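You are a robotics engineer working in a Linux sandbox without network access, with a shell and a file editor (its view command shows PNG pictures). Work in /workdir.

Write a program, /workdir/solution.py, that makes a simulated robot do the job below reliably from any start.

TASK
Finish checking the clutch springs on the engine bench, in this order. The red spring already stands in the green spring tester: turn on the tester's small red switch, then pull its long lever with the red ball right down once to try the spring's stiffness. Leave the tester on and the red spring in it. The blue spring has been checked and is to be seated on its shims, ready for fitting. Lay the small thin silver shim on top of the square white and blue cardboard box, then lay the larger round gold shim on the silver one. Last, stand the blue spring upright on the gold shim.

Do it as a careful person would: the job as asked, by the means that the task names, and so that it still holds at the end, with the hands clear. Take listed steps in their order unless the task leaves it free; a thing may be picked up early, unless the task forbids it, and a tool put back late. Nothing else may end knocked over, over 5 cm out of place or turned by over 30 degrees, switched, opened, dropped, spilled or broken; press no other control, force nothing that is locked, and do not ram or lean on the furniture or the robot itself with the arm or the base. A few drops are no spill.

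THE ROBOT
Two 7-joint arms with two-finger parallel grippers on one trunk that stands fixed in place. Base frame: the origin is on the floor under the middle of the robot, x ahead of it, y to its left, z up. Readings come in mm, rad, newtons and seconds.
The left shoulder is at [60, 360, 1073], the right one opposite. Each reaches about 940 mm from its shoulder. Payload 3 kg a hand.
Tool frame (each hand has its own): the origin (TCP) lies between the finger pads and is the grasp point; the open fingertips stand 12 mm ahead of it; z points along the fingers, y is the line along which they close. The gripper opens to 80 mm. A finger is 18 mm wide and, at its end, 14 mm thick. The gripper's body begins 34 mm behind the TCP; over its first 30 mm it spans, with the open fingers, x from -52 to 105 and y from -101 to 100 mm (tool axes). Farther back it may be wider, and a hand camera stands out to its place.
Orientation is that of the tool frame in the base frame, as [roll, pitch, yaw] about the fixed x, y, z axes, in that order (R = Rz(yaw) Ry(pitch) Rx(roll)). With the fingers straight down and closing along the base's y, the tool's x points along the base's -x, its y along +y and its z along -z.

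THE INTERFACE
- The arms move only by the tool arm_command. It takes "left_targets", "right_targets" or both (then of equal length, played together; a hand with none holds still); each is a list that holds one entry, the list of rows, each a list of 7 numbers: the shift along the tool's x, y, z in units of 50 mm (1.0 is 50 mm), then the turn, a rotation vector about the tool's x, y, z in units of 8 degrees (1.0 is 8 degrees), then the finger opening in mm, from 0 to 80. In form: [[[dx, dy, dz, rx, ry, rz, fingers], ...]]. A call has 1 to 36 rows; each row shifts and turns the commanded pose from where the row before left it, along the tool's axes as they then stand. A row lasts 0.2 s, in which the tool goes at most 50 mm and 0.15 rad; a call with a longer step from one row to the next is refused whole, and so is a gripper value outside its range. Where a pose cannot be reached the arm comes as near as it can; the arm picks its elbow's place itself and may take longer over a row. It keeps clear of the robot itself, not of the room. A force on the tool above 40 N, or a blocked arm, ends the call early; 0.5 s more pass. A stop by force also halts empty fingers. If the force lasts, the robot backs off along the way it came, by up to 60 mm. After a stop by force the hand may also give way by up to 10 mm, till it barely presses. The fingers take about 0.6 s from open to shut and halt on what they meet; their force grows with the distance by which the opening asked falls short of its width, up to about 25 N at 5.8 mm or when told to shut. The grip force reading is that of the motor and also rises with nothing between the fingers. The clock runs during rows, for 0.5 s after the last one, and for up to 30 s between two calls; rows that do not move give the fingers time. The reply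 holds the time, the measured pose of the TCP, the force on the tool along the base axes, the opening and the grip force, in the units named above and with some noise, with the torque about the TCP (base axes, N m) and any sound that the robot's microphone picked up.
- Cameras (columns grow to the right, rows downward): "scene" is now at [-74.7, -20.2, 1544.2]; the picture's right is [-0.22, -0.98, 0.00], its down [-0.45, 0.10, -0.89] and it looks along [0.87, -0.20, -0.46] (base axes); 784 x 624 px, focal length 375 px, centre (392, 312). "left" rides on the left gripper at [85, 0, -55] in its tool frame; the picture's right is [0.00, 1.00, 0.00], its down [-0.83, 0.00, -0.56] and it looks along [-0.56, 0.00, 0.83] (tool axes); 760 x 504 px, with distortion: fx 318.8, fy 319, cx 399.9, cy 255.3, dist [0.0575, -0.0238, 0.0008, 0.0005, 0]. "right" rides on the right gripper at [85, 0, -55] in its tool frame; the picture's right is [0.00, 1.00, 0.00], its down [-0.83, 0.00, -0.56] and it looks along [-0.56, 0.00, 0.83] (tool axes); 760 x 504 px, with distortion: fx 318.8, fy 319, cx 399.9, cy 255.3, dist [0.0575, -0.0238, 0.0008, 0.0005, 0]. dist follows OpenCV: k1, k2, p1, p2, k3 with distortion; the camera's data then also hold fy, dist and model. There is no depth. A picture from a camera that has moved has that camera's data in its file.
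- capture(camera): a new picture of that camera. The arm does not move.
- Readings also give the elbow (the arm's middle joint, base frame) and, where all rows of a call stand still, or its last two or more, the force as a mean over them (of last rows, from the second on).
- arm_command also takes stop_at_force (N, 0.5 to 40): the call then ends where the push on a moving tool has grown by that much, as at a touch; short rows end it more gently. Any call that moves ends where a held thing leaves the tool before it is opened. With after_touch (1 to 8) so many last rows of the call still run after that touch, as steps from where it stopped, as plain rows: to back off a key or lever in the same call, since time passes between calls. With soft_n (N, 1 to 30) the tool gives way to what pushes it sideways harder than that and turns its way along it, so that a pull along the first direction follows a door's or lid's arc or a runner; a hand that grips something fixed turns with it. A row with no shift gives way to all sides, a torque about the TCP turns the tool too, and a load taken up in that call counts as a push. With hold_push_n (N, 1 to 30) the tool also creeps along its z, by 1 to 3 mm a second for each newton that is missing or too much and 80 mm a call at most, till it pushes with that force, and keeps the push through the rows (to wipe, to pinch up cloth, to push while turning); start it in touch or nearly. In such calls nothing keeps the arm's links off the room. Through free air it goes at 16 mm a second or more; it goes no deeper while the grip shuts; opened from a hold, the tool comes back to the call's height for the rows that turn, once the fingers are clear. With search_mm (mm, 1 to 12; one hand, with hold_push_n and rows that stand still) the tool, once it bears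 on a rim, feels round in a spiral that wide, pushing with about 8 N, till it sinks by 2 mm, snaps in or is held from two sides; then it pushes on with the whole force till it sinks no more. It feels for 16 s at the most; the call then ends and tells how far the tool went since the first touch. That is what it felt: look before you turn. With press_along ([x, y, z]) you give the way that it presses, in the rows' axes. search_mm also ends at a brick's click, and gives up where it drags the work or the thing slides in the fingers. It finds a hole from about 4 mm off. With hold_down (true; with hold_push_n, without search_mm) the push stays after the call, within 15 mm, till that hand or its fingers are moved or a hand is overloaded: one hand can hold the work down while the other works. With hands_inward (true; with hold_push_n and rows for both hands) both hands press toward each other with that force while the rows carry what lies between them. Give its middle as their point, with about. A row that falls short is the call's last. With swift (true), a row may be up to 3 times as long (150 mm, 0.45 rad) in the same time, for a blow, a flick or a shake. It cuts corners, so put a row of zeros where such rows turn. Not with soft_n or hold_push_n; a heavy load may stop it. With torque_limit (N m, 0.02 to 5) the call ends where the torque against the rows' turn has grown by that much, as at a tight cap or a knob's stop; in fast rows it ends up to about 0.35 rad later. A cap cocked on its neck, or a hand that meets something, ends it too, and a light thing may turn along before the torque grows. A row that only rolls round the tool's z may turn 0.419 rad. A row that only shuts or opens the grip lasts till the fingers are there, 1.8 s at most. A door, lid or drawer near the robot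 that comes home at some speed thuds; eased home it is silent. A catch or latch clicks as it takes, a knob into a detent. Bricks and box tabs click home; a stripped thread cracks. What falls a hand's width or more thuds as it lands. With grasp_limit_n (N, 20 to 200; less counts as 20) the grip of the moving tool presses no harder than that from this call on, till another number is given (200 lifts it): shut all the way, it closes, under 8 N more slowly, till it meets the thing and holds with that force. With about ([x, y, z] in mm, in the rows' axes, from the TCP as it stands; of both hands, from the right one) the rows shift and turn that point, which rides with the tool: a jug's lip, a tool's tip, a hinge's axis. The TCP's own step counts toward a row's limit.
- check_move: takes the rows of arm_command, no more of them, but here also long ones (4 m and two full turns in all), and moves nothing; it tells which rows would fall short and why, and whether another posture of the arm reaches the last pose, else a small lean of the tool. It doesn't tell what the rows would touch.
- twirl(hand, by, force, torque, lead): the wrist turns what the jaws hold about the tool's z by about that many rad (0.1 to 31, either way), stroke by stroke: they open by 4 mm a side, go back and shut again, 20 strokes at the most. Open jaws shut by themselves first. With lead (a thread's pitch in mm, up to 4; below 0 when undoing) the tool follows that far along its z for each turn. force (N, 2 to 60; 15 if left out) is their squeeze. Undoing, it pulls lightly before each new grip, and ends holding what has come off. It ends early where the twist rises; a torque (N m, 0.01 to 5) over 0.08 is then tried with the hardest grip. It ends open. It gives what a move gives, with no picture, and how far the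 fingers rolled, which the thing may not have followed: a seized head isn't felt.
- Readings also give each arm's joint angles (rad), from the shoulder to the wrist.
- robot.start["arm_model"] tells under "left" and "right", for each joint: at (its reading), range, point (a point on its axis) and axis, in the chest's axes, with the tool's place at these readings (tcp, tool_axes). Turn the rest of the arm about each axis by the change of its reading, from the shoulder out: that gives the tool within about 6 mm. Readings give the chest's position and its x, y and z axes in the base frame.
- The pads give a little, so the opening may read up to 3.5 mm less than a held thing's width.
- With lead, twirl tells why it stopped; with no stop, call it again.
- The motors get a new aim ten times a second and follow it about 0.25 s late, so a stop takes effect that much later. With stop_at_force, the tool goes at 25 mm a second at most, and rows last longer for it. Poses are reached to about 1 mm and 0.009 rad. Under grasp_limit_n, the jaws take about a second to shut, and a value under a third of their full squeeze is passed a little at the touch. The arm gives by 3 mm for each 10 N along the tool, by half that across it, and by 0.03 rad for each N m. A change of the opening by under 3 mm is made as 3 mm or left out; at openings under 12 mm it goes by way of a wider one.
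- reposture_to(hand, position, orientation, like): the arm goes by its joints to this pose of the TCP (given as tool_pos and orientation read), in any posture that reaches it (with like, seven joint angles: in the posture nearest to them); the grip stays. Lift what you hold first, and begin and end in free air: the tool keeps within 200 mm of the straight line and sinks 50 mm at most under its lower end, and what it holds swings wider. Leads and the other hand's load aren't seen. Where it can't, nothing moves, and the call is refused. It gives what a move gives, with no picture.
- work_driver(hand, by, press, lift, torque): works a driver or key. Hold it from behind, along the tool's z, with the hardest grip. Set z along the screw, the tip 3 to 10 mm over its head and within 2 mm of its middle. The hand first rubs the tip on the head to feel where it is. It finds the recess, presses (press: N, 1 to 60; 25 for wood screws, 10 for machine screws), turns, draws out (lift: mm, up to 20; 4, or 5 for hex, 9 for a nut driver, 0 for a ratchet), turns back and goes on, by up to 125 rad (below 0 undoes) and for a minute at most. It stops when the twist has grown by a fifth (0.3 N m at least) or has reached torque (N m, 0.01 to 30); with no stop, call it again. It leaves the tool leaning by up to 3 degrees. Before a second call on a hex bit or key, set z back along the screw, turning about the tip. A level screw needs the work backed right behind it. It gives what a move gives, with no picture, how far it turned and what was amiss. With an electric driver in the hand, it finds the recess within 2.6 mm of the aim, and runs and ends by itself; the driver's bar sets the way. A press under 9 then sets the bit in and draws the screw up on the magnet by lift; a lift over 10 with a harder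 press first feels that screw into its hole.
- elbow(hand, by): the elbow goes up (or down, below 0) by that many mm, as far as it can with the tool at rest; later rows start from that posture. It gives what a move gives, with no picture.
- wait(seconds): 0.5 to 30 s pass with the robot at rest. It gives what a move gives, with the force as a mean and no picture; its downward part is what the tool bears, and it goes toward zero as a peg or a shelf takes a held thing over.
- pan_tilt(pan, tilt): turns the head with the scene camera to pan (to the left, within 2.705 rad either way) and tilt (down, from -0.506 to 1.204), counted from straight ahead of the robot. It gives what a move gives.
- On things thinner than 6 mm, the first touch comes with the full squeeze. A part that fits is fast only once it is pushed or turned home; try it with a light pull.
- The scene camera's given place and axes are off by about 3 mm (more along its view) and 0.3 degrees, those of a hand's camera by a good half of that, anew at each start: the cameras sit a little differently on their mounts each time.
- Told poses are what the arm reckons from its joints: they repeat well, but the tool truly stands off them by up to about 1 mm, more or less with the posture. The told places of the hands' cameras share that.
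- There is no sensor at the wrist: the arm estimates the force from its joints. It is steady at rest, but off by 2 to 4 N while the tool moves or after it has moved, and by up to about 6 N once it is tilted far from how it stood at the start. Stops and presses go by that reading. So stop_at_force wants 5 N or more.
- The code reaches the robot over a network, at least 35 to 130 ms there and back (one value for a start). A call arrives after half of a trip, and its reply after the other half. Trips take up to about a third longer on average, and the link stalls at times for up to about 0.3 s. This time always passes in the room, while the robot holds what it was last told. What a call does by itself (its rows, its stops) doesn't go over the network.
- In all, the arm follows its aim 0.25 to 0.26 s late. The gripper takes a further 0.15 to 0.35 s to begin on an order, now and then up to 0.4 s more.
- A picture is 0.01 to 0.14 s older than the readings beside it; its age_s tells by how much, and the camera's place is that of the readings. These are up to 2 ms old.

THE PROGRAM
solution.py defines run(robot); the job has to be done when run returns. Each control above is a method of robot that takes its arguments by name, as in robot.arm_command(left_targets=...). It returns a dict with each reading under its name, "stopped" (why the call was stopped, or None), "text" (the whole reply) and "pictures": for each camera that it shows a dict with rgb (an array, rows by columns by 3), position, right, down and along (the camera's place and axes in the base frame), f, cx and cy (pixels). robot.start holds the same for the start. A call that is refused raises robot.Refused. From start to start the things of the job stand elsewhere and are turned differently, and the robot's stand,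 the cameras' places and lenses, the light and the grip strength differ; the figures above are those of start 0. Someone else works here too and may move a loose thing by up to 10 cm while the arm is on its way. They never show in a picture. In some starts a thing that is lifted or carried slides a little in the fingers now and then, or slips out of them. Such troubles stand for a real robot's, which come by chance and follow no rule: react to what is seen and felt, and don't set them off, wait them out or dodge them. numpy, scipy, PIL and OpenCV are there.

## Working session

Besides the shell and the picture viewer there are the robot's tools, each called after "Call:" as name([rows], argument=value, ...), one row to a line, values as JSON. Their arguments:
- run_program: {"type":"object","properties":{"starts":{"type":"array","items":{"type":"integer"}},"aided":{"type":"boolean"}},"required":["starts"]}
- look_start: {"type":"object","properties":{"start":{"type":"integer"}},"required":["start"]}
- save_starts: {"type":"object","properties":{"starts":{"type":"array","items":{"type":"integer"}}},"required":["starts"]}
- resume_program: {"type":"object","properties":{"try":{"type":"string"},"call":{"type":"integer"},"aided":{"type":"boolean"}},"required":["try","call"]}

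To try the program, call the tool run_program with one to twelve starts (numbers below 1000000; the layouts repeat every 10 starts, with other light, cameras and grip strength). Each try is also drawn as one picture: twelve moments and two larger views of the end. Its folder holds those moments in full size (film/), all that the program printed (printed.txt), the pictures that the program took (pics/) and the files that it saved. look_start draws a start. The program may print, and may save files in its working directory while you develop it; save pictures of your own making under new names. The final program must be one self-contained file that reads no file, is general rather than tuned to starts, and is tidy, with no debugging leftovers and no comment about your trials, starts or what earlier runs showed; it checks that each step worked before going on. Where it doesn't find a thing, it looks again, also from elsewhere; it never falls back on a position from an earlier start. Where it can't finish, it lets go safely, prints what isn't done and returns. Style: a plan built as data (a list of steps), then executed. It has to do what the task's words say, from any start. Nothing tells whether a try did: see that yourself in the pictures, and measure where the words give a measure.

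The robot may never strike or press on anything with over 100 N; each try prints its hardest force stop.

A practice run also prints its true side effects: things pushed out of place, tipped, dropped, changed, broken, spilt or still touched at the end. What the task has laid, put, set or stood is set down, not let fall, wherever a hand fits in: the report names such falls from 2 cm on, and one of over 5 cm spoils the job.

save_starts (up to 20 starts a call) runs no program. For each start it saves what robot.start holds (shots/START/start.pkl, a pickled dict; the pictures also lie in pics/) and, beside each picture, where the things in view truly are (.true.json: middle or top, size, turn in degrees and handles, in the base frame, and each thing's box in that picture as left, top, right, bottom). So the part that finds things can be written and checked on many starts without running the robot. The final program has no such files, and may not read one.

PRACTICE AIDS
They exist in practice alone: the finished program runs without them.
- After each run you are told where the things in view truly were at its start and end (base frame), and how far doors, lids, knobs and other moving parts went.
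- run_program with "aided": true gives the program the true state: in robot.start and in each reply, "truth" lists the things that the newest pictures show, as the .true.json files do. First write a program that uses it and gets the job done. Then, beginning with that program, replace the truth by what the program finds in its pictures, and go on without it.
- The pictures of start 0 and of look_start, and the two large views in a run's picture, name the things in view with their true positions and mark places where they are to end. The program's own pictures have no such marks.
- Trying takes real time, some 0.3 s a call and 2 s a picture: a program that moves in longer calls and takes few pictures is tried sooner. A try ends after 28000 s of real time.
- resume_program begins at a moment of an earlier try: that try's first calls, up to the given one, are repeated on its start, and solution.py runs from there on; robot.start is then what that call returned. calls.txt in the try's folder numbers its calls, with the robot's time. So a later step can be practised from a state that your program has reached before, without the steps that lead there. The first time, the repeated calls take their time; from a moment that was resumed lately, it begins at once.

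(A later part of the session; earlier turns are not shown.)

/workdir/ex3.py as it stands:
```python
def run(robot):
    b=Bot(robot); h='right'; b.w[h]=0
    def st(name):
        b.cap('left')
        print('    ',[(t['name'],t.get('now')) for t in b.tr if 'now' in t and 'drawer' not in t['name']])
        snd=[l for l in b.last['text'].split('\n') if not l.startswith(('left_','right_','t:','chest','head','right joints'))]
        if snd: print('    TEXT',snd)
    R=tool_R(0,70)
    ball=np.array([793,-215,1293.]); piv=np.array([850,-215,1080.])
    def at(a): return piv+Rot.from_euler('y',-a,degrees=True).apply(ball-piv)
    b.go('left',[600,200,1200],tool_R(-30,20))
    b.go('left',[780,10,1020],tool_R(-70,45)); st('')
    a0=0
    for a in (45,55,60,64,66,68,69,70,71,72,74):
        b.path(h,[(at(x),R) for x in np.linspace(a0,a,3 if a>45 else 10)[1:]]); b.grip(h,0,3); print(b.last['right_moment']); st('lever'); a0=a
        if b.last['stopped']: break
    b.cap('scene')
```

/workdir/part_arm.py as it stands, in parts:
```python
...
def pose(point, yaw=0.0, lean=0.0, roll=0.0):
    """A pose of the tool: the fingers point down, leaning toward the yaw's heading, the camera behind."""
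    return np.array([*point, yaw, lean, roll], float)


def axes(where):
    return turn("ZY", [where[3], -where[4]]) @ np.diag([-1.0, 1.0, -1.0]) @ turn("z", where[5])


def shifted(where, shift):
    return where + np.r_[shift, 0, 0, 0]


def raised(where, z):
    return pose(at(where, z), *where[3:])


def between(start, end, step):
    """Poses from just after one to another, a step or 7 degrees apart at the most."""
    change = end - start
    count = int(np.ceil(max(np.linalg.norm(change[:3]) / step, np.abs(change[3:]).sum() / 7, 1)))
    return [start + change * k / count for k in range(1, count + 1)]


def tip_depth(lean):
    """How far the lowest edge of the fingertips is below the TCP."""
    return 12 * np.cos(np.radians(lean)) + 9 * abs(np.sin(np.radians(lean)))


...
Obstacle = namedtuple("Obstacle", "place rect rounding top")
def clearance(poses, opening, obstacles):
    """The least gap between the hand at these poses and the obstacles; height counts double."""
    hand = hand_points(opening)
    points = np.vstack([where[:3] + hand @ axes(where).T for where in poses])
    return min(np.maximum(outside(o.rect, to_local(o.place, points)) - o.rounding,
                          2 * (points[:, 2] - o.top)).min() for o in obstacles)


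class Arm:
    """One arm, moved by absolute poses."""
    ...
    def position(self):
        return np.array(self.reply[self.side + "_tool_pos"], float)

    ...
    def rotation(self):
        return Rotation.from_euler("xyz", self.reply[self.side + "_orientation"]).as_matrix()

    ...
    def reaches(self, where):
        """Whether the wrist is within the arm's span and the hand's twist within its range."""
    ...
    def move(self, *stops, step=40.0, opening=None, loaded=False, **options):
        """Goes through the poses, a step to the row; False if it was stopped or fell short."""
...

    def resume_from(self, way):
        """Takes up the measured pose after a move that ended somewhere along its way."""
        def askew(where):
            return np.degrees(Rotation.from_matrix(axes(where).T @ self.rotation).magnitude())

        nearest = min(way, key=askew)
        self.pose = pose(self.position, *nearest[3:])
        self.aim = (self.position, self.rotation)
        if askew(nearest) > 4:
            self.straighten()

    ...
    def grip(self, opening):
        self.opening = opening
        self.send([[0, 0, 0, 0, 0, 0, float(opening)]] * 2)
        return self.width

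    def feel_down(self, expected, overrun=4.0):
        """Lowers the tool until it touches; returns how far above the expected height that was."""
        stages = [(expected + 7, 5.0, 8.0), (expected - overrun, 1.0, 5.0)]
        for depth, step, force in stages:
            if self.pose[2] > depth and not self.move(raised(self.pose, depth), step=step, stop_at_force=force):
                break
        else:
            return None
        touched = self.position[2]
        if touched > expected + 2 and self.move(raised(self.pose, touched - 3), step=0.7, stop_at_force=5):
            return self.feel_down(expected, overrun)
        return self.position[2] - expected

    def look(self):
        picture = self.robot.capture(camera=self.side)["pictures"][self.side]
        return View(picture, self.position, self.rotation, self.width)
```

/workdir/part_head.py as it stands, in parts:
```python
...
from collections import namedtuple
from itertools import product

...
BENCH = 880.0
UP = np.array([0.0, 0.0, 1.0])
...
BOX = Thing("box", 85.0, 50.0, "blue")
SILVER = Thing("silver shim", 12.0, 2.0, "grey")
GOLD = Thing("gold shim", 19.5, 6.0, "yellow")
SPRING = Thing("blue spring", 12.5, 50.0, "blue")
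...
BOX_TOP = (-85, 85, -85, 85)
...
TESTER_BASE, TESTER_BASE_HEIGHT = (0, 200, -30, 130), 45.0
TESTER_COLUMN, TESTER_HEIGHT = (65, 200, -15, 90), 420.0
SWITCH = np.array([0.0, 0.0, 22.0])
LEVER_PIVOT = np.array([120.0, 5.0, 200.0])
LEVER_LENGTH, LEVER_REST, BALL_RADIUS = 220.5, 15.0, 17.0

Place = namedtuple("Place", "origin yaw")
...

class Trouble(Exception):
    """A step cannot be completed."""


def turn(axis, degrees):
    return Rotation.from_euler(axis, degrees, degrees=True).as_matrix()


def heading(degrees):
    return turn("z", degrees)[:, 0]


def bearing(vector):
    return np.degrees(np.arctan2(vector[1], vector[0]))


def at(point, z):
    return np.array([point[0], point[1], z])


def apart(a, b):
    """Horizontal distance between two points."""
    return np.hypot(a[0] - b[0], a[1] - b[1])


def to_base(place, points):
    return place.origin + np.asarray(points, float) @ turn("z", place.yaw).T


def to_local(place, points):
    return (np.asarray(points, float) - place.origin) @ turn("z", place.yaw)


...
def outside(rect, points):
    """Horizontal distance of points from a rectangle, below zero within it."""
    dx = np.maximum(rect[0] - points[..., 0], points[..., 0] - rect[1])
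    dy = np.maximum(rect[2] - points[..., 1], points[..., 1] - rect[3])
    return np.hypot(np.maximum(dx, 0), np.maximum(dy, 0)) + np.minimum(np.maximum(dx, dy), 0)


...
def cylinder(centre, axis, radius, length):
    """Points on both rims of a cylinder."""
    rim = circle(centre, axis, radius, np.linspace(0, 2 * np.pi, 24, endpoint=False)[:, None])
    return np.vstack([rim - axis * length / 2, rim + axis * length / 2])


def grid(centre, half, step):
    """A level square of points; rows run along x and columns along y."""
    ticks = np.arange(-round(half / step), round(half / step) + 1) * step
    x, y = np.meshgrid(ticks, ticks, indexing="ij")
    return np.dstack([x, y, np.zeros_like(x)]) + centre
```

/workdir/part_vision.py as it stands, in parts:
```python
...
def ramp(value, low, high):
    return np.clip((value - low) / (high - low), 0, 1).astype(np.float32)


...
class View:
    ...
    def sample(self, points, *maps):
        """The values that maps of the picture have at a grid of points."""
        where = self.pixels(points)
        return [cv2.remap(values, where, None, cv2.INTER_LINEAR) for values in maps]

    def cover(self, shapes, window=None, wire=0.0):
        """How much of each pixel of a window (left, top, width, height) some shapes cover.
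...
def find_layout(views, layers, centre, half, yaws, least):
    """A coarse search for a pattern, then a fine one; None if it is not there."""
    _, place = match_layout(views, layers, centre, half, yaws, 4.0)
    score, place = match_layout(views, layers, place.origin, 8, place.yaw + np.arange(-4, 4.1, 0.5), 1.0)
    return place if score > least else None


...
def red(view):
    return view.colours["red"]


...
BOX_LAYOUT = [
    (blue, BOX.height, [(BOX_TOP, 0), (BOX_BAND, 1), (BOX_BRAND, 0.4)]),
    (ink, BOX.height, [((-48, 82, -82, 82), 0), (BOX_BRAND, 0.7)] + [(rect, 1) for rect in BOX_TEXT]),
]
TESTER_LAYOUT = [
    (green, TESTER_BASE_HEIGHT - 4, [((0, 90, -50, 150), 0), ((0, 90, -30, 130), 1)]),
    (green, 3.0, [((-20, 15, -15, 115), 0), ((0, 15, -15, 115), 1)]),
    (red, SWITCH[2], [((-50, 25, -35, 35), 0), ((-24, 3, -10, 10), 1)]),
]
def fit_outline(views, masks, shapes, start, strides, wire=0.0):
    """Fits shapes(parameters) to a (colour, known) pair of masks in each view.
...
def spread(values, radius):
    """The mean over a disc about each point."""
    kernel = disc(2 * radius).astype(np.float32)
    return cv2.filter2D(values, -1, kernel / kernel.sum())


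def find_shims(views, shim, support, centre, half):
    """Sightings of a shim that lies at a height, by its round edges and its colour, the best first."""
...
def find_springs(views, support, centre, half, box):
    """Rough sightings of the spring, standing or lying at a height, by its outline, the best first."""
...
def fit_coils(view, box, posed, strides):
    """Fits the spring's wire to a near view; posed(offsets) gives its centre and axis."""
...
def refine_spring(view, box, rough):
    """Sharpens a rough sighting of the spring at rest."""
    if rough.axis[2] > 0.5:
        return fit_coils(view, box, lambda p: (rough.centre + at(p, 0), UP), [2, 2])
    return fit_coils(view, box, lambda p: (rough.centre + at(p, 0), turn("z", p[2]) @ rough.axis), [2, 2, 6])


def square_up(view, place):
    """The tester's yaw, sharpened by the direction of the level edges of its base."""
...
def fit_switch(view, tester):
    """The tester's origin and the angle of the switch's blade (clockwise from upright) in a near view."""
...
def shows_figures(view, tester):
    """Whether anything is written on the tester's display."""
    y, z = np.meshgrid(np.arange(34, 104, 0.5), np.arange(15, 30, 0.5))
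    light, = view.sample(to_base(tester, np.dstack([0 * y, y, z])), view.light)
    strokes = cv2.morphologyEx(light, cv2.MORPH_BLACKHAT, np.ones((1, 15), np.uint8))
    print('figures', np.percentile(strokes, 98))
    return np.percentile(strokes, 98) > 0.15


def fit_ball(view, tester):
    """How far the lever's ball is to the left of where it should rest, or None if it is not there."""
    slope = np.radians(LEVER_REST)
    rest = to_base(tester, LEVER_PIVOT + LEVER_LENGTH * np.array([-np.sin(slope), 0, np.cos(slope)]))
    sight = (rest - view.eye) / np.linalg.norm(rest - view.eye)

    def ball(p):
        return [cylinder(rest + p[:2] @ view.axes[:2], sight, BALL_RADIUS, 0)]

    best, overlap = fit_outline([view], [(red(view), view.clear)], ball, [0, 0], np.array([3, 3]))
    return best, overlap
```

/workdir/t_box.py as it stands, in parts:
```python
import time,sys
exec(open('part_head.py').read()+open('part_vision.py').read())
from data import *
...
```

View /workdir/shots/6/pics/000_scene.png

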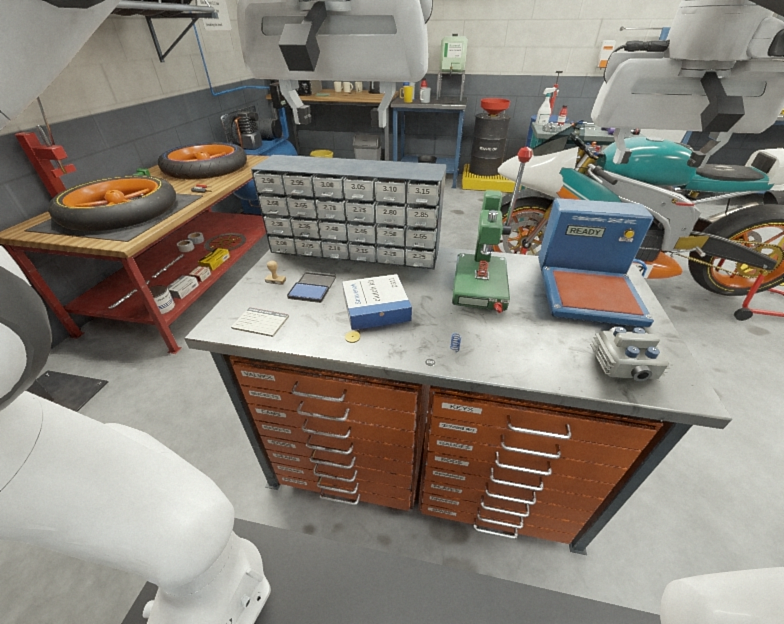

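```bash
cd /workdir && python3 - <<'E'
import re
s=open('part_head.py').read()
s=s.replace('''class Trouble(Exception):
    """A step cannot be completed."""
''','''class Trouble(Exception):
    """A step cannot be completed."""


class Setback(Trouble):
    """An attempt has failed, but another one may succeed."""
''')
s=s.replace('''TESTER_COLUMN, TESTER_HEIGHT = (65, 200, -15, 90), 420.0
''','''TESTER_COLUMN, TESTER_HEIGHT = (65, 200, -15, 90), 420.0
CABINET, CABINET_HEIGHT = (200, 400, 130, 900), 320.0
WORK_AREA = (-210, -70, 0, 520)
''')
open('part_head.py','w').write(s)

s=open('part_vision.py').read()
s=s.replace("    print('figures', np.percentile(strokes, 98))\n","")
i=s.index('def fit_ball')
s=s[:i]+'''def shows_ball(view, centre):
    """Whether the lever's ball is at this point."""
    sight = (centre - view.eye) / np.linalg.norm(centre - view.eye)

    def ball(p):
        return [cylinder(centre + p @ view.axes[:2], sight, BALL_RADIUS, 0)]

    offset, overlap = fit_outline([view], [(red(view), view.clear)], ball, [0, 0], np.array([3, 3]))
    return overlap > 0.6 and np.linalg.norm(offset) < 15


def clutter_map(views, points, step):
    """How surely there is an edge at each point of a level grid, which a bare top does not have."""
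    total, weight = 0.0, 1e-6
    for view in views:
        slopes, clear = view.slopes(points, step)
        total, weight = total + ramp(np.abs(slopes), 0.025, 0.06), weight + clear
    return np.where(weight > 0.5, total / weight, 0.2).astype(np.float32)
'''
open('part_vision.py','w').write(s)

s=open('part_arm.py').read()
s=s.replace('''    def resume_from(self, way):''','''    def go(self, *stops, **options):
        """Moves through free air."""
        if not self.move(*stops, **options):
            raise Setback(self.reply["stopped"] or "the arm fell short of its goal")

    def park(self):
        self.move(raised(self.pose, max(self.pose[2], BENCH + 170)))
        self.go(shifted(raised(self.pose, self.rest[2] - 80), min(480 - self.pose[0], 0) * heading(0)), self.rest)

    def resume_from(self, way):''')
s=s.replace("def feel_down(self, expected, overrun=4.0):","def feel_down(self, expected):").replace("(expected - overrun, 1.0, 5.0)","(expected - 6, 1.0, 5.0)").replace("self.feel_down(expected, overrun)","self.feel_down(expected)")
s=s.replace('''returns how far above the expected height that was."""''','''returns how far above the expected height, or None if it does not."""''')
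open('part_arm.py','w').write(s)
E
cat > part_job1.py <<'E'


# ------------------------------------------------------------------ the tester

class Tester:
    """Finds the spring tester and works its switch and lever with one arm."""

    def __init__(self, arm):
        self.arm, self.place = arm, None

    def find(self):
        for x, y, lean in ((500, -200, 8), (500, 30, 8), (500, -430, 8), (560, -200, 25), (380, -200, 0)):
            self.arm.move(pose([x, y, 1170], 0, lean))
            view = self.arm.look()
            place = find_layout([view], TESTER_LAYOUT, [x + 200, y], 320, range(-40, 41, 5), 0.5)
            if place and self.measure(Place(place.origin, square_up(view, place))):
                return
        raise Trouble("the spring tester was not found")

    def measure(self, rough):
        """Locates the switch from three sides; the error of the camera's mount turns with the hand and drops out."""
        rows, origins, yaws = [], [], []
        for twist in (35, -35, 0):
            yaw = rough.yaw + twist
            self.arm.go(pose(rough.origin + 95 * UP - 40 * heading(yaw), yaw), opening=30)
            view = self.arm.look()
            origin, _, overlap = fit_switch(view, rough)
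            if overlap < 0.6:
                self.arm.go(raised(self.arm.pose, BENCH + 200))
                return False
            rows.append(np.hstack([np.eye(2), turn("z", yaw)[:2, :2]]))
            origins.append(origin[:2])
            yaws.append(square_up(view, rough))
        solution = np.linalg.lstsq(np.vstack(rows), np.concatenate(origins), rcond=None)[0]
        self.place = Place(at(solution, BENCH), np.median(yaws))
        return True

    def at_switch(self, right, tip_height):
        """The hand upright, shifted to the right of the switch's axis, its fingertips above that axis."""
        return pose(to_base(self.place, SWITCH + [-19, -right, tip_height + 12]), self.place.yaw)

    def switch_on(self):
        """The switch is too low to be turned by the wrist, so each finger turns it half of the way."""
        arm = self.arm
        for aside in (0, 2.5, -2.5, 0):
            arm.move(self.at_switch(aside - 1.5, 30), opening=30)
            arm.move(self.at_switch(aside - 1.5, -1), step=5, stop_at_force=8)
            arm.move(self.at_switch(aside - 11, -13), self.at_switch(aside - 13, -13), step=1.5, stop_at_force=10)
            arm.move(shifted(arm.pose, -8 * heading(self.place.yaw + 90)), self.at_switch(aside, 7.5), step=5)
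            arm.move(self.at_switch(aside + 20, 7.5), step=1.5, stop_at_force=10)
            arm.move(self.at_switch(aside + 12, 10), self.at_switch(aside + 12, 40), step=8)
            if self.is_on():
                return
        raise Trouble("the tester did not come on")

    def is_on(self):
        """Whether the switch points to ON and the display shows figures."""
        self.arm.go(pose(to_base(self.place, [-45, 25, 110]), self.place.yaw))
        view = self.arm.look()
        _, angle, overlap = fit_switch(view, self.place)
        return overlap > 0.6 and abs((angle - 45 + 90) % 180 - 90) < 15 and shows_figures(view, self.place)

    def ball(self, angle):
        slope = np.radians(LEVER_REST + angle)
        return to_base(self.place, LEVER_PIVOT + LEVER_LENGTH * np.array([-np.sin(slope), 0, np.cos(slope)]))

    def at_lever(self, angle, back=0.0):
        """The open hand pointing along the lever, its upper finger on the ball at this angle of pull."""
        where = pose(self.ball(angle), self.place.yaw, max(48.0, LEVER_REST + angle - 3), -90)
        return shifted(where, axes(where) @ [0, 40 - BALL_RADIUS, -back])

    def lever_state(self):
        """The angle to which the hand has come, and the force with which the lever pushes back."""
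        pull = self.arm.rotation[:, 1]
        x, _, z = to_local(self.place, self.arm.position - (40 - BALL_RADIUS) * pull) - LEVER_PIVOT
        return np.degrees(np.arctan2(-x, z)) - LEVER_REST, -self.arm.force @ pull

    def pull_lever(self):
        """Takes the ball between the open fingers, pulls it down and eases it back up."""
        arm = self.arm
        standoff = pose(self.at_lever(-2, 150)[:3], self.place.yaw, 48)
        arm.go(pose(to_base(self.place, [-150, 0, 270]), self.place.yaw, 20), opening=80)
        arm.go(standoff, self.at_lever(-2, 90))
        try:
            if not shows_ball(arm.look(), self.ball(0)):
                raise Trouble("the lever's ball was not found")
            arm.go(self.at_lever(-2, 35), step=20)
            arm.go(self.at_lever(-2), step=5, stop_at_force=12)
            angle, force = self.press_down()
            arm.move(*map(self.at_lever, np.arange(angle - 1, 50, -1)), self.at_lever(min(angle, 50)), step=2.5, loaded=True)
            arm.move(*map(self.at_lever, np.arange(min(angle, 50), -2, -2)), self.at_lever(-2), step=9, loaded=True)
        finally:
            arm.move(self.at_lever(-2, 90), step=20)
        back_up = shows_ball(arm.look(), self.ball(0))
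        arm.go(standoff)
        if angle < 69 or force < 20 or not back_up:
            raise Trouble("the lever did not go right down and back up")

    def press_down(self):
        """Follows the lever's arc, slowly against the spring, till it goes no farther."""
        if self.arm.move(*map(self.at_lever, range(0, 51, 2)), step=9, loaded=True):
            for goal in [*range(52, 70, 2), *np.arange(69, 78, 0.5)]:
                free = self.arm.move(self.at_lever(goal), step=1.0, loaded=True)
                angle, force = self.lever_state()
                if not free or (goal > 70 and (force > 34 or goal - angle > 1.0)):
                    return angle, force if free else 40.0
        return self.lever_state()
E
cat > part_job2.py <<'E'


# ------------------------------------------------------------------ the stack

LAYERS = [SILVER, GOLD, SPRING]
OPENING = {SILVER: 40.0, GOLD: 56.0, SPRING: 54.0}
SURE_SCORE = {SILVER: 0.33, GOLD: 0.4, SPRING: 0.55}
TOLERANCE = {SILVER: 30.0, GOLD: 5.0, SPRING: 6.5}
LEANS = (0, 8, 15, 22)
SURVEYS = [
    [(500, 420, 1150), (500, 170, 1150), (500, -80, 1150)],
    [(440, 480, 1090), (440, 290, 1090), (440, 100, 1090), (440, -90, 1090), (440, -250, 1110)],
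    [(600, -20, 1090), (620, 170, 1090), (640, 360, 1090), (600, 550, 1110)],
]


def standing(sighting):
    return sighting.axis[2] > 0.5


def seat_height(thing):
    """The height at which a layer of the stack rests."""
    return BENCH + BOX.height + sum(layer.height for layer in LAYERS[:LAYERS.index(thing)])


class Stacker:
    """Finds the box, the shims and the blue spring, and stacks them.

    The first arm does the stacking; the second one only brings it what is out of its reach.
    """

    def __init__(self, arms, tester):
        self.arms, self.arm, self.tester = arms, arms[0], tester
        self.box, self.seen = None, {}
        self.held, self.hold, self.shunned = None, None, []

    # Planning the hand's poses.

    def obstacles(self, level, ignore=None):
        """What is known to rise above a level."""
        tester = self.tester.place
        known = [Obstacle(tester, TESTER_BASE, 0, BENCH + TESTER_BASE_HEIGHT),
                 Obstacle(tester, TESTER_COLUMN, 20, BENCH + TESTER_HEIGHT),
                 Obstacle(tester, CABINET, 0, BENCH + CABINET_HEIGHT)]
        if self.box:
            known.append(Obstacle(self.box, BOX_TOP, 0, BENCH + BOX.height))
        for thing, sighting in self.seen.items():
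            if thing not in (ignore, self.held):
                known.append(Obstacle(Place(sighting.centre, 0), (0, 0, 0, 0), thing.radius + 4 if standing(sighting) else 30,
                                      sighting.centre[2] + thing.height / 2))
        return [obstacle for obstacle in known if obstacle.top > level + 1]

    def stance(self, point, build, obstacles, opening=80.0, leans=LEANS, yaws=None, cost=lambda where: 0):
        """The best of the poses build(yaw, lean) near a point: in reach, clear of things and little turned."""
        azimuth, options = self.arm.azimuth(point), []
        for yaw, lean in product(azimuth + np.arange(-180, 181, 15) if yaws is None else yaws, leans):
            where = build(yaw, lean)
            if self.arm.reaches(where) and self.arm.reaches(shifted(where, 60 * UP)):
                squeeze = max(14 - clearance([where], opening, obstacles), 0) / 4
                options.append((abs(yaw - azimuth) / 90 + abs(lean) / 20 + squeeze ** 2 + cost(where), where))
        if not options:
            raise Setback("a place is out of reach")
        return min(options, key=lambda option: option[0])[1]

    def travel(self, goal, **options):
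        """Goes to a pose, over the loose things and round the tall ones."""
        height = BENCH + (112 if self.held is SPRING else 102)
        start, end = (raised(where, max(where[2], height)) for where in (self.arm.pose, goal))
        obstacles = self.obstacles(height - 20)

        def room(via):
            return min(clearance(between(start, via, 30) + between(via, end, 30), 80, obstacles), 20)

        via = max((shifted((start + end) / 2, -back * heading(0)) for back in (0, 70, 140)), key=room)
        self.arm.go(start, via, end, goal, step=25 if self.held else 40, **options)

    def take_arm(self, arm):
        if arm is not self.arm:
            self.arm.park()
            self.arm = arm

    # Finding things.

    def survey(self, stations):
        """Views of the whole bench, in which the box is found anew."""
        self.take_arm(self.arms[0])
        views = []
        for station in sorted(stations, key=lambda station: apart(station, self.arm.pose)):
            self.travel(pose(station, 0, 8))
            views.append(self.arm.look())
        self.box = find_layout(views, BOX_LAYOUT, [700, 170], 400, range(0, 360, 5), 0.5) or self.box
        return views

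    def find_things(self):
        for stations in SURVEYS:
            views = self.survey(stations)
            if self.box:
                for thing in LAYERS:
                    for sighting in self.sightings(thing, views, [620, 140], 440)[:1]:
                        self.seen[thing] = sighting
                return
        raise Trouble("the box was not found")

    def level_at(self, thing, point):
        """The height of what bears a thing at a point."""
        return seat_height(thing) if outside(BOX_TOP, to_local(self.box, at(point, 0))) < 0 else BENCH

    def sightings(self, thing, views, centre, half):
        """Where a thing may be within a square, on the bench or on the box, the likeliest first."""
        found = []
        for level in {self.level_at(thing, point) for point in grid(at(centre, 0), half, half / 6).reshape(-1, 3)}:
            window = (centre, half) if level == BENCH or half < BOX.radius else (self.box.origin, 95)
            candidates = (find_springs(views, level, *window, self.box) if thing is SPRING
                          else find_shims(views, thing, level, *window))
            found += [sighting for sighting in candidates if self.level_at(thing, sighting.centre) == level]
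        return sorted(found, key=lambda sighting: -sighting.score)

    def recognise(self, thing, view, centre, half):
        """The sighting of a thing in a near view, or None if it is not surely there."""
        found = self.sightings(thing, [view], centre, half)
        if thing is SPRING:
            postures = {standing(sighting): sighting for sighting in reversed(found)}
            found = [refine_spring(view, self.box, sighting) for sighting in postures.values()]
        return max((sighting for sighting in found if sighting.score > SURE_SCORE[thing]),
                   key=lambda sighting: sighting.score, default=None)

    def guesses(self, thing):
        """Where to look for a thing: where it was last, then wherever new surveys suggest."""
        if thing in self.seen:
            yield self.seen.pop(thing).centre
        for stations in SURVEYS:
            for sighting in self.sightings(thing, self.survey(stations), [620, 140], 440)[:3]:
                yield sighting.centre

    def look_down_on(self, thing, point):
        level = self.level_at(thing, point)
        arms = [arm for arm in self.arms if arm.reaches(pose(at(point, level + 60), arm.azimuth(point), 15))]
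        self.take_arm((arms or self.arms)[0])
        where = self.stance(point, lambda yaw, lean: pose(at(point, level + 120) - 20 * heading(yaw), yaw, lean),
                            self.obstacles(level + 60))
        self.travel(where, opening=80)
        return self.arm.look()

    def locate(self, thing):
        """Finds a thing and returns a near view of it."""
        for point in self.guesses(thing):
            for _ in range(2):
                try:
                    view = self.look_down_on(thing, point)
                except Setback:
                    break
                sighting = self.recognise(thing, view, point, 30) or self.recognise(thing, view, point, 125)
                if not sighting:
                    break
                if apart(sighting.centre, point) < 30:
                    self.seen[thing] = sighting
                    return view
                point = sighting.centre
        raise Trouble(f"the {thing.name} was not found")

    # Picking up and setting down.

    def plan_grasp(self, thing, view):
        """The pose in which to close the fingers, with room for them beside the thing."""
        sighting, opening = self.seen[thing], OPENING[thing]
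        level = self.level_at(thing, sighting.centre)
        points = grid(at(sighting.centre, level), 110, 1.0)
        itself = view.cover([cylinder(sighting.centre, sighting.axis, thing.radius + 5, thing.height + 5)])
        clutter = clutter_map([view], points, 1.0) * (1 - view.sample(points, itself)[0]) * (level == BENCH)
        clutter = cv2.GaussianBlur(clutter, (0, 0), 1.5)

        def build(yaw, lean):
            if thing is SPRING:
                return pose(at(sighting.centre, level + (23 if standing(sighting) else 22)), yaw, lean)
            back = 12 * np.sin(np.radians(lean)) - 4 * min(lean / 8, 1)
            return pose(at(sighting.centre, level + tip_depth(lean)) - back * heading(yaw), yaw, lean)

        def cost(where):
            x, y = np.abs(to_local(Place(where[:3], where[3]), points)[..., :2]).transpose(2, 0, 1)
            under_fingers = clutter[(x < 13) & (y > opening / 2 - 3) & (y < opening / 2 + 18)].mean()
            under_body = clutter[(x < 22) & (y < 104)].mean()
            failures = sum(abs((where[3] - yaw + 45) % 90 - 45) < 25 for yaw, _ in self.shunned)
            return 40 * under_fingers + 3 * under_body + 3 * failures

        yaws = None if standing(sighting) else bearing(sighting.axis) + np.arange(-360, 361, 180)
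        return self.stance(sighting.centre, build, self.obstacles(level, thing), opening,
                           self.leans_for_seat(thing), yaws, cost)

    def leans_for_seat(self, thing):
        """The leans of the hand with which the box is in reach."""
        arm = self.arms[0]
        azimuth = arm.azimuth(self.box.origin)
        seat = at(self.box.origin, seat_height(thing) + 90) + 25 * heading(azimuth)
        return [lean for lean in LEANS if arm.reaches(pose(seat, azimuth, lean))] or LEANS[-1:]

    def pick(self, thing):
        """Finds a thing, checks from just above that it is still there, and takes it."""
        grasp = self.plan_grasp(thing, self.locate(thing))
        arm, planned = self.arm, self.seen[thing]
        level = self.level_at(thing, planned.centre)
        self.travel(raised(grasp, level + 75), opening=OPENING[thing])
        sighting = self.recognise(thing, arm.look(), planned.centre, 15)
        if not sighting or apart(sighting.centre, planned.centre) > 9 or standing(sighting) != standing(planned):
            raise Setback(f"the {thing.name} is no longer where it was")
        self.seen[thing] = sighting
        grasp = shifted(grasp, at(sighting.centre - planned.centre, 0))
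        arm.go(raised(grasp, level + 70), step=8)
        self.reach_down(thing, grasp)
        self.close_on(thing, sighting.centre)

    def reach_down(self, thing, grasp):
        """Lowers the open fingers round a thing; round a shim, till they touch what it lies on."""
        if thing is SPRING:
            gap = 0.0 if self.arm.move(grasp, step=5, stop_at_force=8) else self.arm.position[2] - grasp[2]
        else:
            gap = self.arm.feel_down(grasp[2]) or 0.0
        same_again = any(abs(gap - earlier) < 1.0 for _, earlier in self.shunned)
        if gap > min(thing.height / 2 + 1.5, 6) and not (same_again and gap < 20):
            self.shunned.append((grasp[3], gap))
            raise Setback(f"something is in the way beside the {thing.name}")

    def close_on(self, thing, centre):
        """Shuts the fingers, checks the width of what they hold, and lifts it."""
        arm = self.arm
        excess = arm.grip(0) - 2 * thing.radius
        if excess < -5 or excess > (3.5 if len(self.shunned) < 2 else 12):
            self.shunned.append((arm.pose[3], 0.0))
            arm.grip(OPENING[thing])
            raise Setback(f"the fingers did not close squarely on the {thing.name}")
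        if thing is not SPRING:
            centre = at(centre, max(centre[2], arm.position[2] - tip_depth(arm.pose[4]) + thing.height / 2))
        self.held, self.hold, self.shunned = thing, arm.rotation.T @ (centre - arm.position) * [1, 0, 1], []
        arm.go(shifted(arm.pose, 16 * UP), step=8)

    def check_hold(self):
        """Notices a thing that has left the fingers, and looks for it there next."""
        if self.held and self.arm.width < 2 * self.held.radius - 6:
            thing, self.held = self.held, None
            self.seen[thing] = self.seen[thing]._replace(centre=at(self.arm.position, BENCH))
            raise Setback(f"the {thing.name} slipped out of the fingers")

    def holding(self, centre, yaw, lean):
        """The pose that has the held thing's centre at a point."""
        where = pose(centre, yaw, lean)
        return shifted(where, -axes(where) @ self.hold)

    def lower_and_release(self, goal):
        arm, thing = self.arm, self.held
        gap = arm.feel_down(goal[2])
        self.check_hold()
        if gap is None or gap > thing.height / 2 + 4:
            raise Setback(f"the {thing.name} did not come to rest at the expected height")
        centre = arm.position + arm.rotation @ self.hold
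        arm.grip(OPENING[thing])
        self.held, self.seen[thing] = None, self.seen[thing]._replace(centre=centre)
        arm.go(shifted(arm.pose, 20 * UP), shifted(arm.pose, 55 * UP), step=10)

    def free_spot(self, arms):
        """The barest place on the front of the bench that these arms reach."""
        tester, views = self.tester.place, []
        for station in SURVEYS[0][1:] if self.arm is self.arms[0] else SURVEYS[0][2:]:
            self.travel(pose(station, 0, 8))
            views.append(self.arm.look())
        points = grid(to_base(tester, [-140, 260, 0]), 380, 2.0)
        clutter = clutter_map(views, points, 2.0)
        crowding = spread(clutter, 55) + 3 * spread(clutter, 28)
        for obstacle in self.obstacles(BENCH):
            crowding += 0.3 * ramp(-outside(obstacle.rect, to_local(obstacle.place, points)), -130, 0) ** 2
        crowding[outside(WORK_AREA, to_local(tester, points)) > 0] = np.inf
        for arm in arms:
            crowding[np.linalg.norm((points - arm.shoulder)[..., :2], axis=2) > 720] = np.inf
        return points[np.unravel_index(crowding.argmin(), crowding.shape)]

    def set_aside(self, lean=None, yaws=None):
        """Sets the held thing down on a bare part of the bench."""
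        thing, lean = self.held, self.arm.pose[4] if lean is None else lean
        spot = self.free_spot([self.arm, self.arms[0]])
        self.check_hold()
        centre = at(spot, BENCH + (thing.height / 2 if standing(self.seen[thing]) else thing.radius))
        goal = self.stance(spot, lambda yaw, lean: self.holding(centre, yaw, lean), self.obstacles(BENCH),
                           OPENING[thing], [lean], yaws and yaws(self.arm.azimuth(spot)))
        self.travel(shifted(goal, 20 * UP))
        self.lower_and_release(goal)

    # Stacking.

    def in_hand(self, view):
        """Where the centre of the held thing is in a view."""
        thing, tool = self.held, self.arm.rotation
        centre = self.arm.position + tool @ self.hold
        if thing is SPRING:
            sighting = fit_coils(view, self.box, lambda p: (centre + at(tool @ at(p, 0), 0), UP), [4, 1])
            found = [sighting._replace(centre=sighting.centre + at(HELD_COILS_BIAS * tool[:, 0], 0))]
        else:
            found = find_shims([view], thing, centre[2] - thing.height / 2, centre, 10)
        return found[0].centre if found and found[0].score > SURE_SCORE[thing] - 0.1 else centre

    def find_seat(self, thing, view, expected):
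        """The middle of what a layer is to rest on, or None if that is not in its place."""
        if thing is LAYERS[0]:
            box = find_layout([view], BOX_LAYOUT, expected, 130, self.box.yaw + np.arange(-45, 46, 5), 0.3)
            return expected if box and apart(box.origin, expected) < 20 else None
        below = LAYERS[LAYERS.index(thing) - 1]
        found = find_shims([view], below, seat_height(below), expected, 10)
        if found and found[0].score > 0.8 * SURE_SCORE[below] and apart(found[0].centre, expected) < 8:
            return at(found[0].centre, expected[2])
        return None

    def deliver(self, thing):
        """Sets the held thing on its seat, lining the two up in one picture; returns the seat."""
        arm, index, lean = self.arm, LAYERS.index(thing), self.arm.pose[4]
        expected = at(self.seen[LAYERS[index - 1]].centre if index else self.box.origin, seat_height(thing))
        above = expected + (thing.height / 2 + 16) * UP
        viewpoint = self.stance(expected, lambda yaw, lean: self.holding(above + 25 * heading(yaw), yaw, lean),
                                self.obstacles(expected[2]), OPENING[thing], [lean])
        for rise in (0, 30):
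            self.travel(shifted(viewpoint, rise * UP))
            self.check_hold()
            view = arm.look()
            seat = self.find_seat(thing, view, expected)
            if seat is not None:
                shift = seat + thing.height / 2 * UP - self.in_hand(view)
                goal = shifted(arm.pose, shift)
                arm.go(raised(goal, arm.pose[2]), step=8)
                self.lower_and_release(goal)
                return seat
        if index:
            self.set_aside()
        self.survey(SURVEYS[0])
        if index:
            self.stack(LAYERS[index - 1])
        raise Setback(f"what the {thing.name} is to rest on had moved")

    def inspect(self, thing, seat):
        """Checks that a layer rests on its seat, from a second side if the first leaves a doubt."""
        yaw, lean = self.arm.pose[3:5]
        for twist in (0, -50):
            self.arm.go(pose(seat + 85 * UP - 10 * heading(yaw + twist), yaw + twist, lean))
            sighting = self.recognise(thing, self.arm.look(), seat, 35)
            if sighting:
                self.seen[thing] = sighting
                if standing(sighting) and apart(sighting.centre, seat) < TOLERANCE[thing]:
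                    return
        raise Setback(f"the {thing.name} is not well seated")

    def stack(self, thing):
        """Puts a layer on the stack, taking it up again until it is seen to rest there."""
        for _ in range(9):
            try:
                if not self.held:
                    self.pick(thing)
                if not standing(self.seen[thing]):
                    self.stand_up()
                elif self.arm is not self.arms[0]:
                    self.set_aside()
                else:
                    return self.inspect(thing, self.deliver(thing))
            except Setback as setback:
                print(f"Trying again: {setback}")
                self.recover()
        raise Trouble(f"the {thing.name} could not be put in its place")

    def recover(self):
        """Takes stock of the fingers and rises clear."""
        with suppress(Setback):
            self.check_hold()
        self.arm.move(raised(self.arm.pose, max(self.arm.pose[2], BENCH + 140)), step=15)
E
cat > part_run.py <<'E'


# ------------------------------------------------------------------ the job

Step = namedtuple("Step", "aim action arguments", defaults=[()])


def run(robot):
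    left, right = Arm(robot, "left"), Arm(robot, "right")
    tester = Tester(right)
    stacker = Stacker([left, right], tester)
    plan = [
        Step("move the left hand out of the way", left.park),
        Step("find the spring tester", tester.find),
        Step("turn on the tester", tester.switch_on),
        Step("pull the tester's lever right down once", tester.pull_lever),
        Step("take the right hand clear", right.park),
        Step("find the box and the loose things", stacker.find_things),
        Step("lay the silver shim on the box", stacker.stack, (SILVER,)),
        Step("lay the gold shim on the silver shim", stacker.stack, (GOLD,)),
        Step("stand the blue spring on the gold shim", stacker.stack, (SPRING,)),
        Step("take the left hand clear", left.park),
    ]
    for index, step in enumerate(plan):
        try:
            step.action(*step.arguments)
        except (Trouble, robot.Refused) as trouble:
            print(f"Stopped: {trouble}. Not done: " + "; ".join(later.aim for later in plan[index:]))
            return
    print("The job is done.")
E
sed -i 's/^from itertools import product/from contextlib import suppress\nfrom itertools import product/' part_head.py
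sed -i 's/^LEANS = (0, 8, 15, 22)/HELD_COILS_BIAS = 2.5\nLEANS = (0, 8, 15, 22)/' part_job2.py
cat > dbg.py <<'E'


# ---- debug wrapper
import time as _time
np.set_printoptions(precision=1, suppress=True, linewidth=200)
_LOG = open('trace.txt', 'w')
def _fmt(v):
    if isinstance(v, Sighting): return 'S(%s %s %.2f)' % (v.centre.round(1), 'up' if v.axis[2] > .5 else round(bearing(v.axis)), v.score)
    if isinstance(v, Thing): return v.name
    if isinstance(v, View): return 'view%d' % v.n
    if isinstance(v, Place): return 'P(%s %.1f)' % (v.origin.round(1), v.yaw)
    if isinstance(v, (list, tuple)): return '[' + ','.join(_fmt(x) for x in v[:4]) + ']'
    if isinstance(v, (float, np.floating)): return '%.2f' % v
    if callable(v): return 'f'
    return str(v)
def _wrap(owner, name, args=True):
    f = owner[name] if isinstance(owner, dict) else getattr(owner, name)
    def g(*a, **k):
        shown = a if isinstance(owner, dict) else a[1:]
        try:
            r = f(*a, **k)
        except Exception as e:
            print(name, 'raised', repr(e)[:150], file=_LOG, flush=True); raise
        print(name, ' '.join(_fmt(x) for x in shown) if args else '', '->', _fmt(r), file=_LOG, flush=True)
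        return r
    if isinstance(owner, dict): owner[name] = g
    else: setattr(owner, name, g)
_N = [0]; _POSES = []
_look = Arm.look
def _look2(self):
    v = _look(self); _N[0] += 1; v.n = _N[0]
    _POSES.append((self.position, self.rotation, self.width))
    import pickle; pickle.dump(_POSES, open('poses.pkl', 'wb'))
    return v
Arm.look = _look2
for _n in ('recognise', 'in_hand', 'find_seat', 'plan_grasp', 'free_spot', 'inspect', 'lower_and_release', 'find_things'): _wrap(Stacker, _n)
for _n in ('feel_down', 'grip'): _wrap(Arm, _n)
for _n in ('press_down', 'is_on', 'measure'): _wrap(Tester, _n)
for _n in ('refine_spring', 'find_layout'): _wrap(globals(), _n, False)
_send = Arm.send
def _send2(self, rows, **o):
    _send(self, rows, **o)
    if self.reply['stopped'] and 'as much as was asked' not in self.reply['stopped']:
        print('STOP', self.position, self.reply['stopped'][:120], file=_LOG, flush=True)
Arm.send = _send2
E
cat > build.sh <<'E'
#!/bin/bash
cd /workdir; cat part_head.py part_vision.py part_arm.py part_job1.py part_job2.py part_run.py "$@" > solution.py; python3 -m pyflakes solution.py 2>/dev/null; python3 -c "import ast;ast.parse(open('solution.py').read())"
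E
chmod +x build.sh; ./build.sh dbg.py; wc -l solution.py
```

```text
1196 solution.py
```

Call:
run_program(starts=[11,16,12])

```text
start 11: the program ran to its end; ended at 94 s after 43 calls; force stops 0; side effects: none; picture: runs/011_start11/film.png
truly, at the start (base frame, mm): spring tester switch middle [718.0, -170.0, 902.0], turned to 0.0 degrees (shut 0.0, open 90.0); spring tester lever middle [822.0, -165.0, 1183.0], turned to -0.0 degrees (shut 0.0, open 80.0); 2.00 mm valve shim middle [660.0, -137.0, 881.0], turned -149.0 degrees; clutch kit box middle [685.0, 92.0, 905.0], turned -132.0 degrees; ride height shim middle [482.0, 155.0, 883.0], turned -77.0 degrees; clutch spring middle [475.0, -101.0, 892.0], turned -7.0 degrees
truly, at the end (base frame, mm): spring tester switch middle [718.0, -170.0, 902.0], turned to 90.0 degrees (shut 0.0, open 90.0); spring tester lever middle [822.0, -165.0, 1183.0], turned to -0.0 degrees (shut 0.0, open 80.0); 2.00 mm valve shim middle [660.0, -137.0, 881.0], turned -149.0 degrees; clutch kit box middle [685.0, 92.0, 905.0], turned -132.0 degrees; ride height shim middle [482.0, 155.0, 883.0], turned -77.0 degrees; clutch spring middle [475.0, -101.0, 892.0], turned -7.0 degrees; spring tester ram middle [830.0, -120.0, 1069.0], slid to -0.0 (shut 0.0, open 55.0); job card pad middle [526.0, 520.0, 884.0], turned -94.0 degrees; upper coils middle [830.0, -120.0, 967.0], slid to -0.0 (shut 0.0, open 14.0)
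truly, parts that move: spring tester switch turns from 0 (shut) to 90 (open) degrees: 0 at the start, 0 to 90 on the way, 90 at the end; spring tester lever turns from 0 (shut) to 80 (open) degrees: -0 at the start, -0 to 67.7 on the way, -0 at the end; upper coils slides from 0 (shut) to 14 (open) mm: -0 at the start, -0 to 10.5 on the way, -0 at the end; spring tester ram slides from 0 (shut) to 55 (open) mm: -0 at the start, -0 to 46.6 on the way, -0 at the end; keys drawer slides from 0 (shut) to 377 (open) mm: 0 at the start, 0 to 0 on the way, 0 at the end; spanners drawer slides from 0 (shut) to 377 (open) mm: 0 at the start, 0 to 0 on the way, 0 at the end; 2.55 drawer slides from 0 (shut) to 115 (open) mm: -0 at the start, -0 to -0 on the way, -0 at the end; 2.25 drawer slides from 0 (shut) to 115 (open) mm: -0 at the start, -0 to -0 on the way, -0 at the end
Stopped: the lever did not go right down and back up. Not done: pull the tester's lever right down once; take the right hand clear; find the box and the loose things; lay the silver shim on the box; lay the gold shim on the silver shim; stand the blue spring on the gold shim; take the left hand clear

start 16: the program ran to its end; ended at 89 s after 43 calls; force stops 0; side effects: none; picture: runs/011_start16/film.png
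truly, at the start (base frame, mm): spring tester switch middle [768.0, -120.0, 902.0], turned to 0.0 degrees (shut 0.0, open 90.0); spring tester lever middle [872.0, -115.0, 1183.0], turned to -0.0 degrees (shut 0.0, open 80.0); 2.00 mm valve shim middle [540.0, 45.0, 881.0], turned 93.0 degrees; clutch kit box middle [730.0, 227.0, 905.0], turned 25.0 degrees; ride height shim middle [589.0, 257.0, 883.0], turned -118.0 degrees; clutch spring middle [598.0, -11.0, 892.0], turned -168.0 degrees
truly, at the end (base frame, mm): spring tester switch middle [768.0, -120.0, 902.0], turned to 90.0 degrees (shut 0.0, open 90.0); spring tester lever middle [872.0, -115.0, 1183.0], turned to -0.0 degrees (shut 0.0, open 80.0); 2.00 mm valve shim middle [540.0, 45.0, 881.0], turned 93.0 degrees; clutch kit box middle [730.0, 227.0, 905.0], turned 25.0 degrees; ride height shim middle [589.0, 257.0, 883.0], turned -118.0 degrees; clutch spring middle [598.0, -11.0, 892.0], turned -168.0 degrees; spring tester ram middle [880.0, -70.0, 1069.0], slid to -0.0 (shut 0.0, open 55.0); job card pad middle [600.0, 526.0, 884.0], turned -94.0 degrees; upper coils middle [880.0, -70.0, 967.0], slid to -0.0 (shut 0.0, open 14.0)
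truly, parts that move: spring tester switch turns from 0 (shut) to 90 (open) degrees: 0 at the start, 0 to 90 on the way, 90 at the end; spring tester lever turns from 0 (shut) to 80 (open) degrees: -0 at the start, -0 to 67.7 on the way, -0 at the end; upper coils slides from 0 (shut) to 14 (open) mm: -0 at the start, -0 to 10.5 on the way, -0 at the end; spring tester ram slides from 0 (shut) to 55 (open) mm: -0 at the start, -0 to 46.5 on the way, -0 at the end; keys drawer slides from 0 (shut) to 377 (open) mm: 0 at the start, 0 to 0 on the way, 0 at the end; spanners drawer slides from 0 (shut) to 377 (open) mm: 0 at the start, 0 to 0 on the way, 0 at the end; 2.55 drawer slides from 0 (shut) to 115 (open) mm: -0 at the start, -0 to -0 on the way, -0 at the end; 2.25 drawer slides from 0 (shut) to 115 (open) mm: -0 at the start, -0 to -0 on the way, -0 at the end
Stopped: the lever did not go right down and back up. Not done: pull the tester's lever right down once; take the right hand clear; find the box and the loose things; lay the silver shim on the box; lay the gold shim on the silver shim; stand the blue spring on the gold shim; take the left hand clear

start 12: the program ran to its end; ended at 94 s after 43 calls; force stops 0; side effects: none; picture: runs/011_start12/film.png
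truly, at the start (base frame, mm): spring tester switch middle [768.0, -170.0, 902.0], turned to 0.0 degrees (shut 0.0, open 90.0); spring tester lever middle [872.0, -165.0, 1183.0], turned to -0.0 degrees (shut 0.0, open 80.0); 2.00 mm valve shim middle [642.0, 123.0, 881.0], turned 145.0 degrees; clutch kit box middle [786.0, 119.0, 905.0], turned -158.0 degrees; ride height shim middle [680.0, 421.0, 883.0], turned 107.0 degrees; clutch spring middle [530.0, -69.0, 892.0], turned -10.0 degrees
truly, at the end (base frame, mm): spring tester switch middle [768.0, -170.0, 902.0], turned to 90.0 degrees (shut 0.0, open 90.0); spring tester lever middle [872.0, -165.0, 1183.0], turned to -0.0 degrees (shut 0.0, open 80.0); 2.00 mm valve shim middle [642.0, 123.0, 881.0], turned 145.0 degrees; clutch kit box middle [786.0, 119.0, 905.0], turned -158.0 degrees; ride height shim middle [680.0, 421.0, 883.0], turned 107.0 degrees; clutch spring middle [530.0, -69.0, 892.0], turned -10.0 degrees; spring tester ram middle [880.0, -120.0, 1069.0], slid to -0.0 (shut 0.0, open 55.0); upper coils middle [880.0, -120.0, 967.0], slid to -0.0 (shut 0.0, open 14.0); job card pad middle [600.0, 560.0, 884.0], turned -94.0 degrees
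truly, parts that move: spring tester switch turns from 0 (shut) to 90 (open) degrees: 0 at the start, 0 to 90 on the way, 90 at the end; spring tester lever turns from 0 (shut) to 80 (open) degrees: -0 at the start, -0 to 67.6 on the way, -0 at the end; upper coils slides from 0 (shut) to 14 (open) mm: -0 at the start, -0 to 10.5 on the way, -0 at the end; spring tester ram slides from 0 (shut) to 55 (open) mm: -0 at the start, -0 to 46.5 on the way, -0 at the end; keys drawer slides from 0 (shut) to 377 (open) mm: 0 at the start, 0 to 0 on the way, 0 at the end; spanners drawer slides from 0 (shut) to 377 (open) mm: 0 at the start, 0 to 0 on the way, 0 at the end; 2.55 drawer slides from 0 (shut) to 115 (open) mm: -0 at the start, -0 to -0 on the way, -0 at the end; 2.25 drawer slides from 0 (shut) to 115 (open) mm: -0 at the start, -0 to -0 on the way, -0 at the end
Stopped: the lever did not go right down and back up. Not done: pull the tester's lever right down once; take the right hand clear; find the box and the loose things; lay the silver shim on the box; lay the gold shim on the silver shim; stand the blue spring on the gold shim; take the left hand clear
```

```bash
cd /workdir && cat runs/011_start11/trace.txt runs/011_start16/trace.txt; tail -22 runs/011_start11/calls.txt | cut -c1-260; grep -n "lever\|ball" ex4.py ex5.py ex3.py | head -30
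```

```text
find_layout  -> P([ 727. -168.  880.] 1.5)
measure P([ 727. -168.  880.] 0.6) -> True
is_on  -> True
press_down  -> [68.28,25.07]
find_layout  -> P([ 778. -121.  880.] 1.5)
measure P([ 778. -121.  880.] 0.3) -> True
is_on  -> True
press_down  -> [68.03,21.26]
22 40.7 s arm_command
23 42.7 s arm_command
24 48.5 s arm_command
25 50.8 s arm_command
26 53.0 s arm_command
27 55.3 s arm_command
28 57.5 s arm_command
29 59.8 s arm_command
30 62.0 s arm_command
31 64.3 s arm_command
32 66.5 s arm_command
33 68.7 s arm_command
34 70.2 s arm_command
35 71.2 s arm_command
36 72.3 s arm_command
37 73.4 s arm_command
38 81.2 s arm_command
39 82.8 s arm_command
40 88.9 s arm_command
41 90.7 s arm_command
42 90.8 s capture
43 94.4 s arm_command
ex4.py:8:    ball=np.array([793,-215,1293.]); piv=np.array([850,-215,1080.])
ex4.py:9:    def at(a): return piv+Rot.from_euler('y',-a,degrees=True).apply(ball-piv)
ex4.py:11:    b.go(h,ball-100*R[:,2],R); b.cap('right')
ex4.py:12:    b.go(h,ball,R,step=20)
ex4.py:26:    b.path(h,[(at(x),RR(x)) for x in np.linspace(a,0,30)[1:]]); st('lever','right')
ex4.py:28:    b.go(h,ball-100*RR(0)[:,2],RR(0)); st('lever','right')
ex3.py:9:    ball=np.array([793,-215,1293.]); piv=np.array([850,-215,1080.])
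ex3.py:10:    def at(a): return piv+Rot.from_euler('y',-a,degrees=True).apply(ball-piv)
ex3.py:15:        b.path(h,[(at(x),R) for x in np.linspace(a0,a,3 if a>45 else 10)[1:]]); b.grip(h,0,3); print(b.last['right_moment']); st('lever'); a0=a
```

```bash
cd /workdir && python3 - <<'E'
s=open('part_job1.py').read()
i=s.index('    def press_down')
s=s[:i]+'''    def press_down(self):
        """Follows the lever's arc, slowly against the spring, till it goes no farther."""
        arm = self.arm
        free = (arm.move(*map(self.at_lever, range(0, 51, 2)), step=9, loaded=True)
                and arm.move(*map(self.at_lever, range(52, 71, 2)), step=1.6, loaded=True))
        angle, force = self.lever_state()
        for goal in np.arange(70.5, 83, 0.5):
            if not free or force > 37:
                break
            before, free = angle, arm.move(self.at_lever(goal), step=1.0, loaded=True)
            angle, force = self.lever_state()
            if angle - before < 0.2 and angle > 71:
                break
        return angle, force
'''
open('part_job1.py','w').write(s)
s=open('dbg.py').read()
s=s.replace("('press_down', 'is_on', 'measure')","('lever_state', 'is_on', 'measure')")
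open('dbg.py','w').write(s)
E
./build.sh dbg.py
```

```text
(no output)
```

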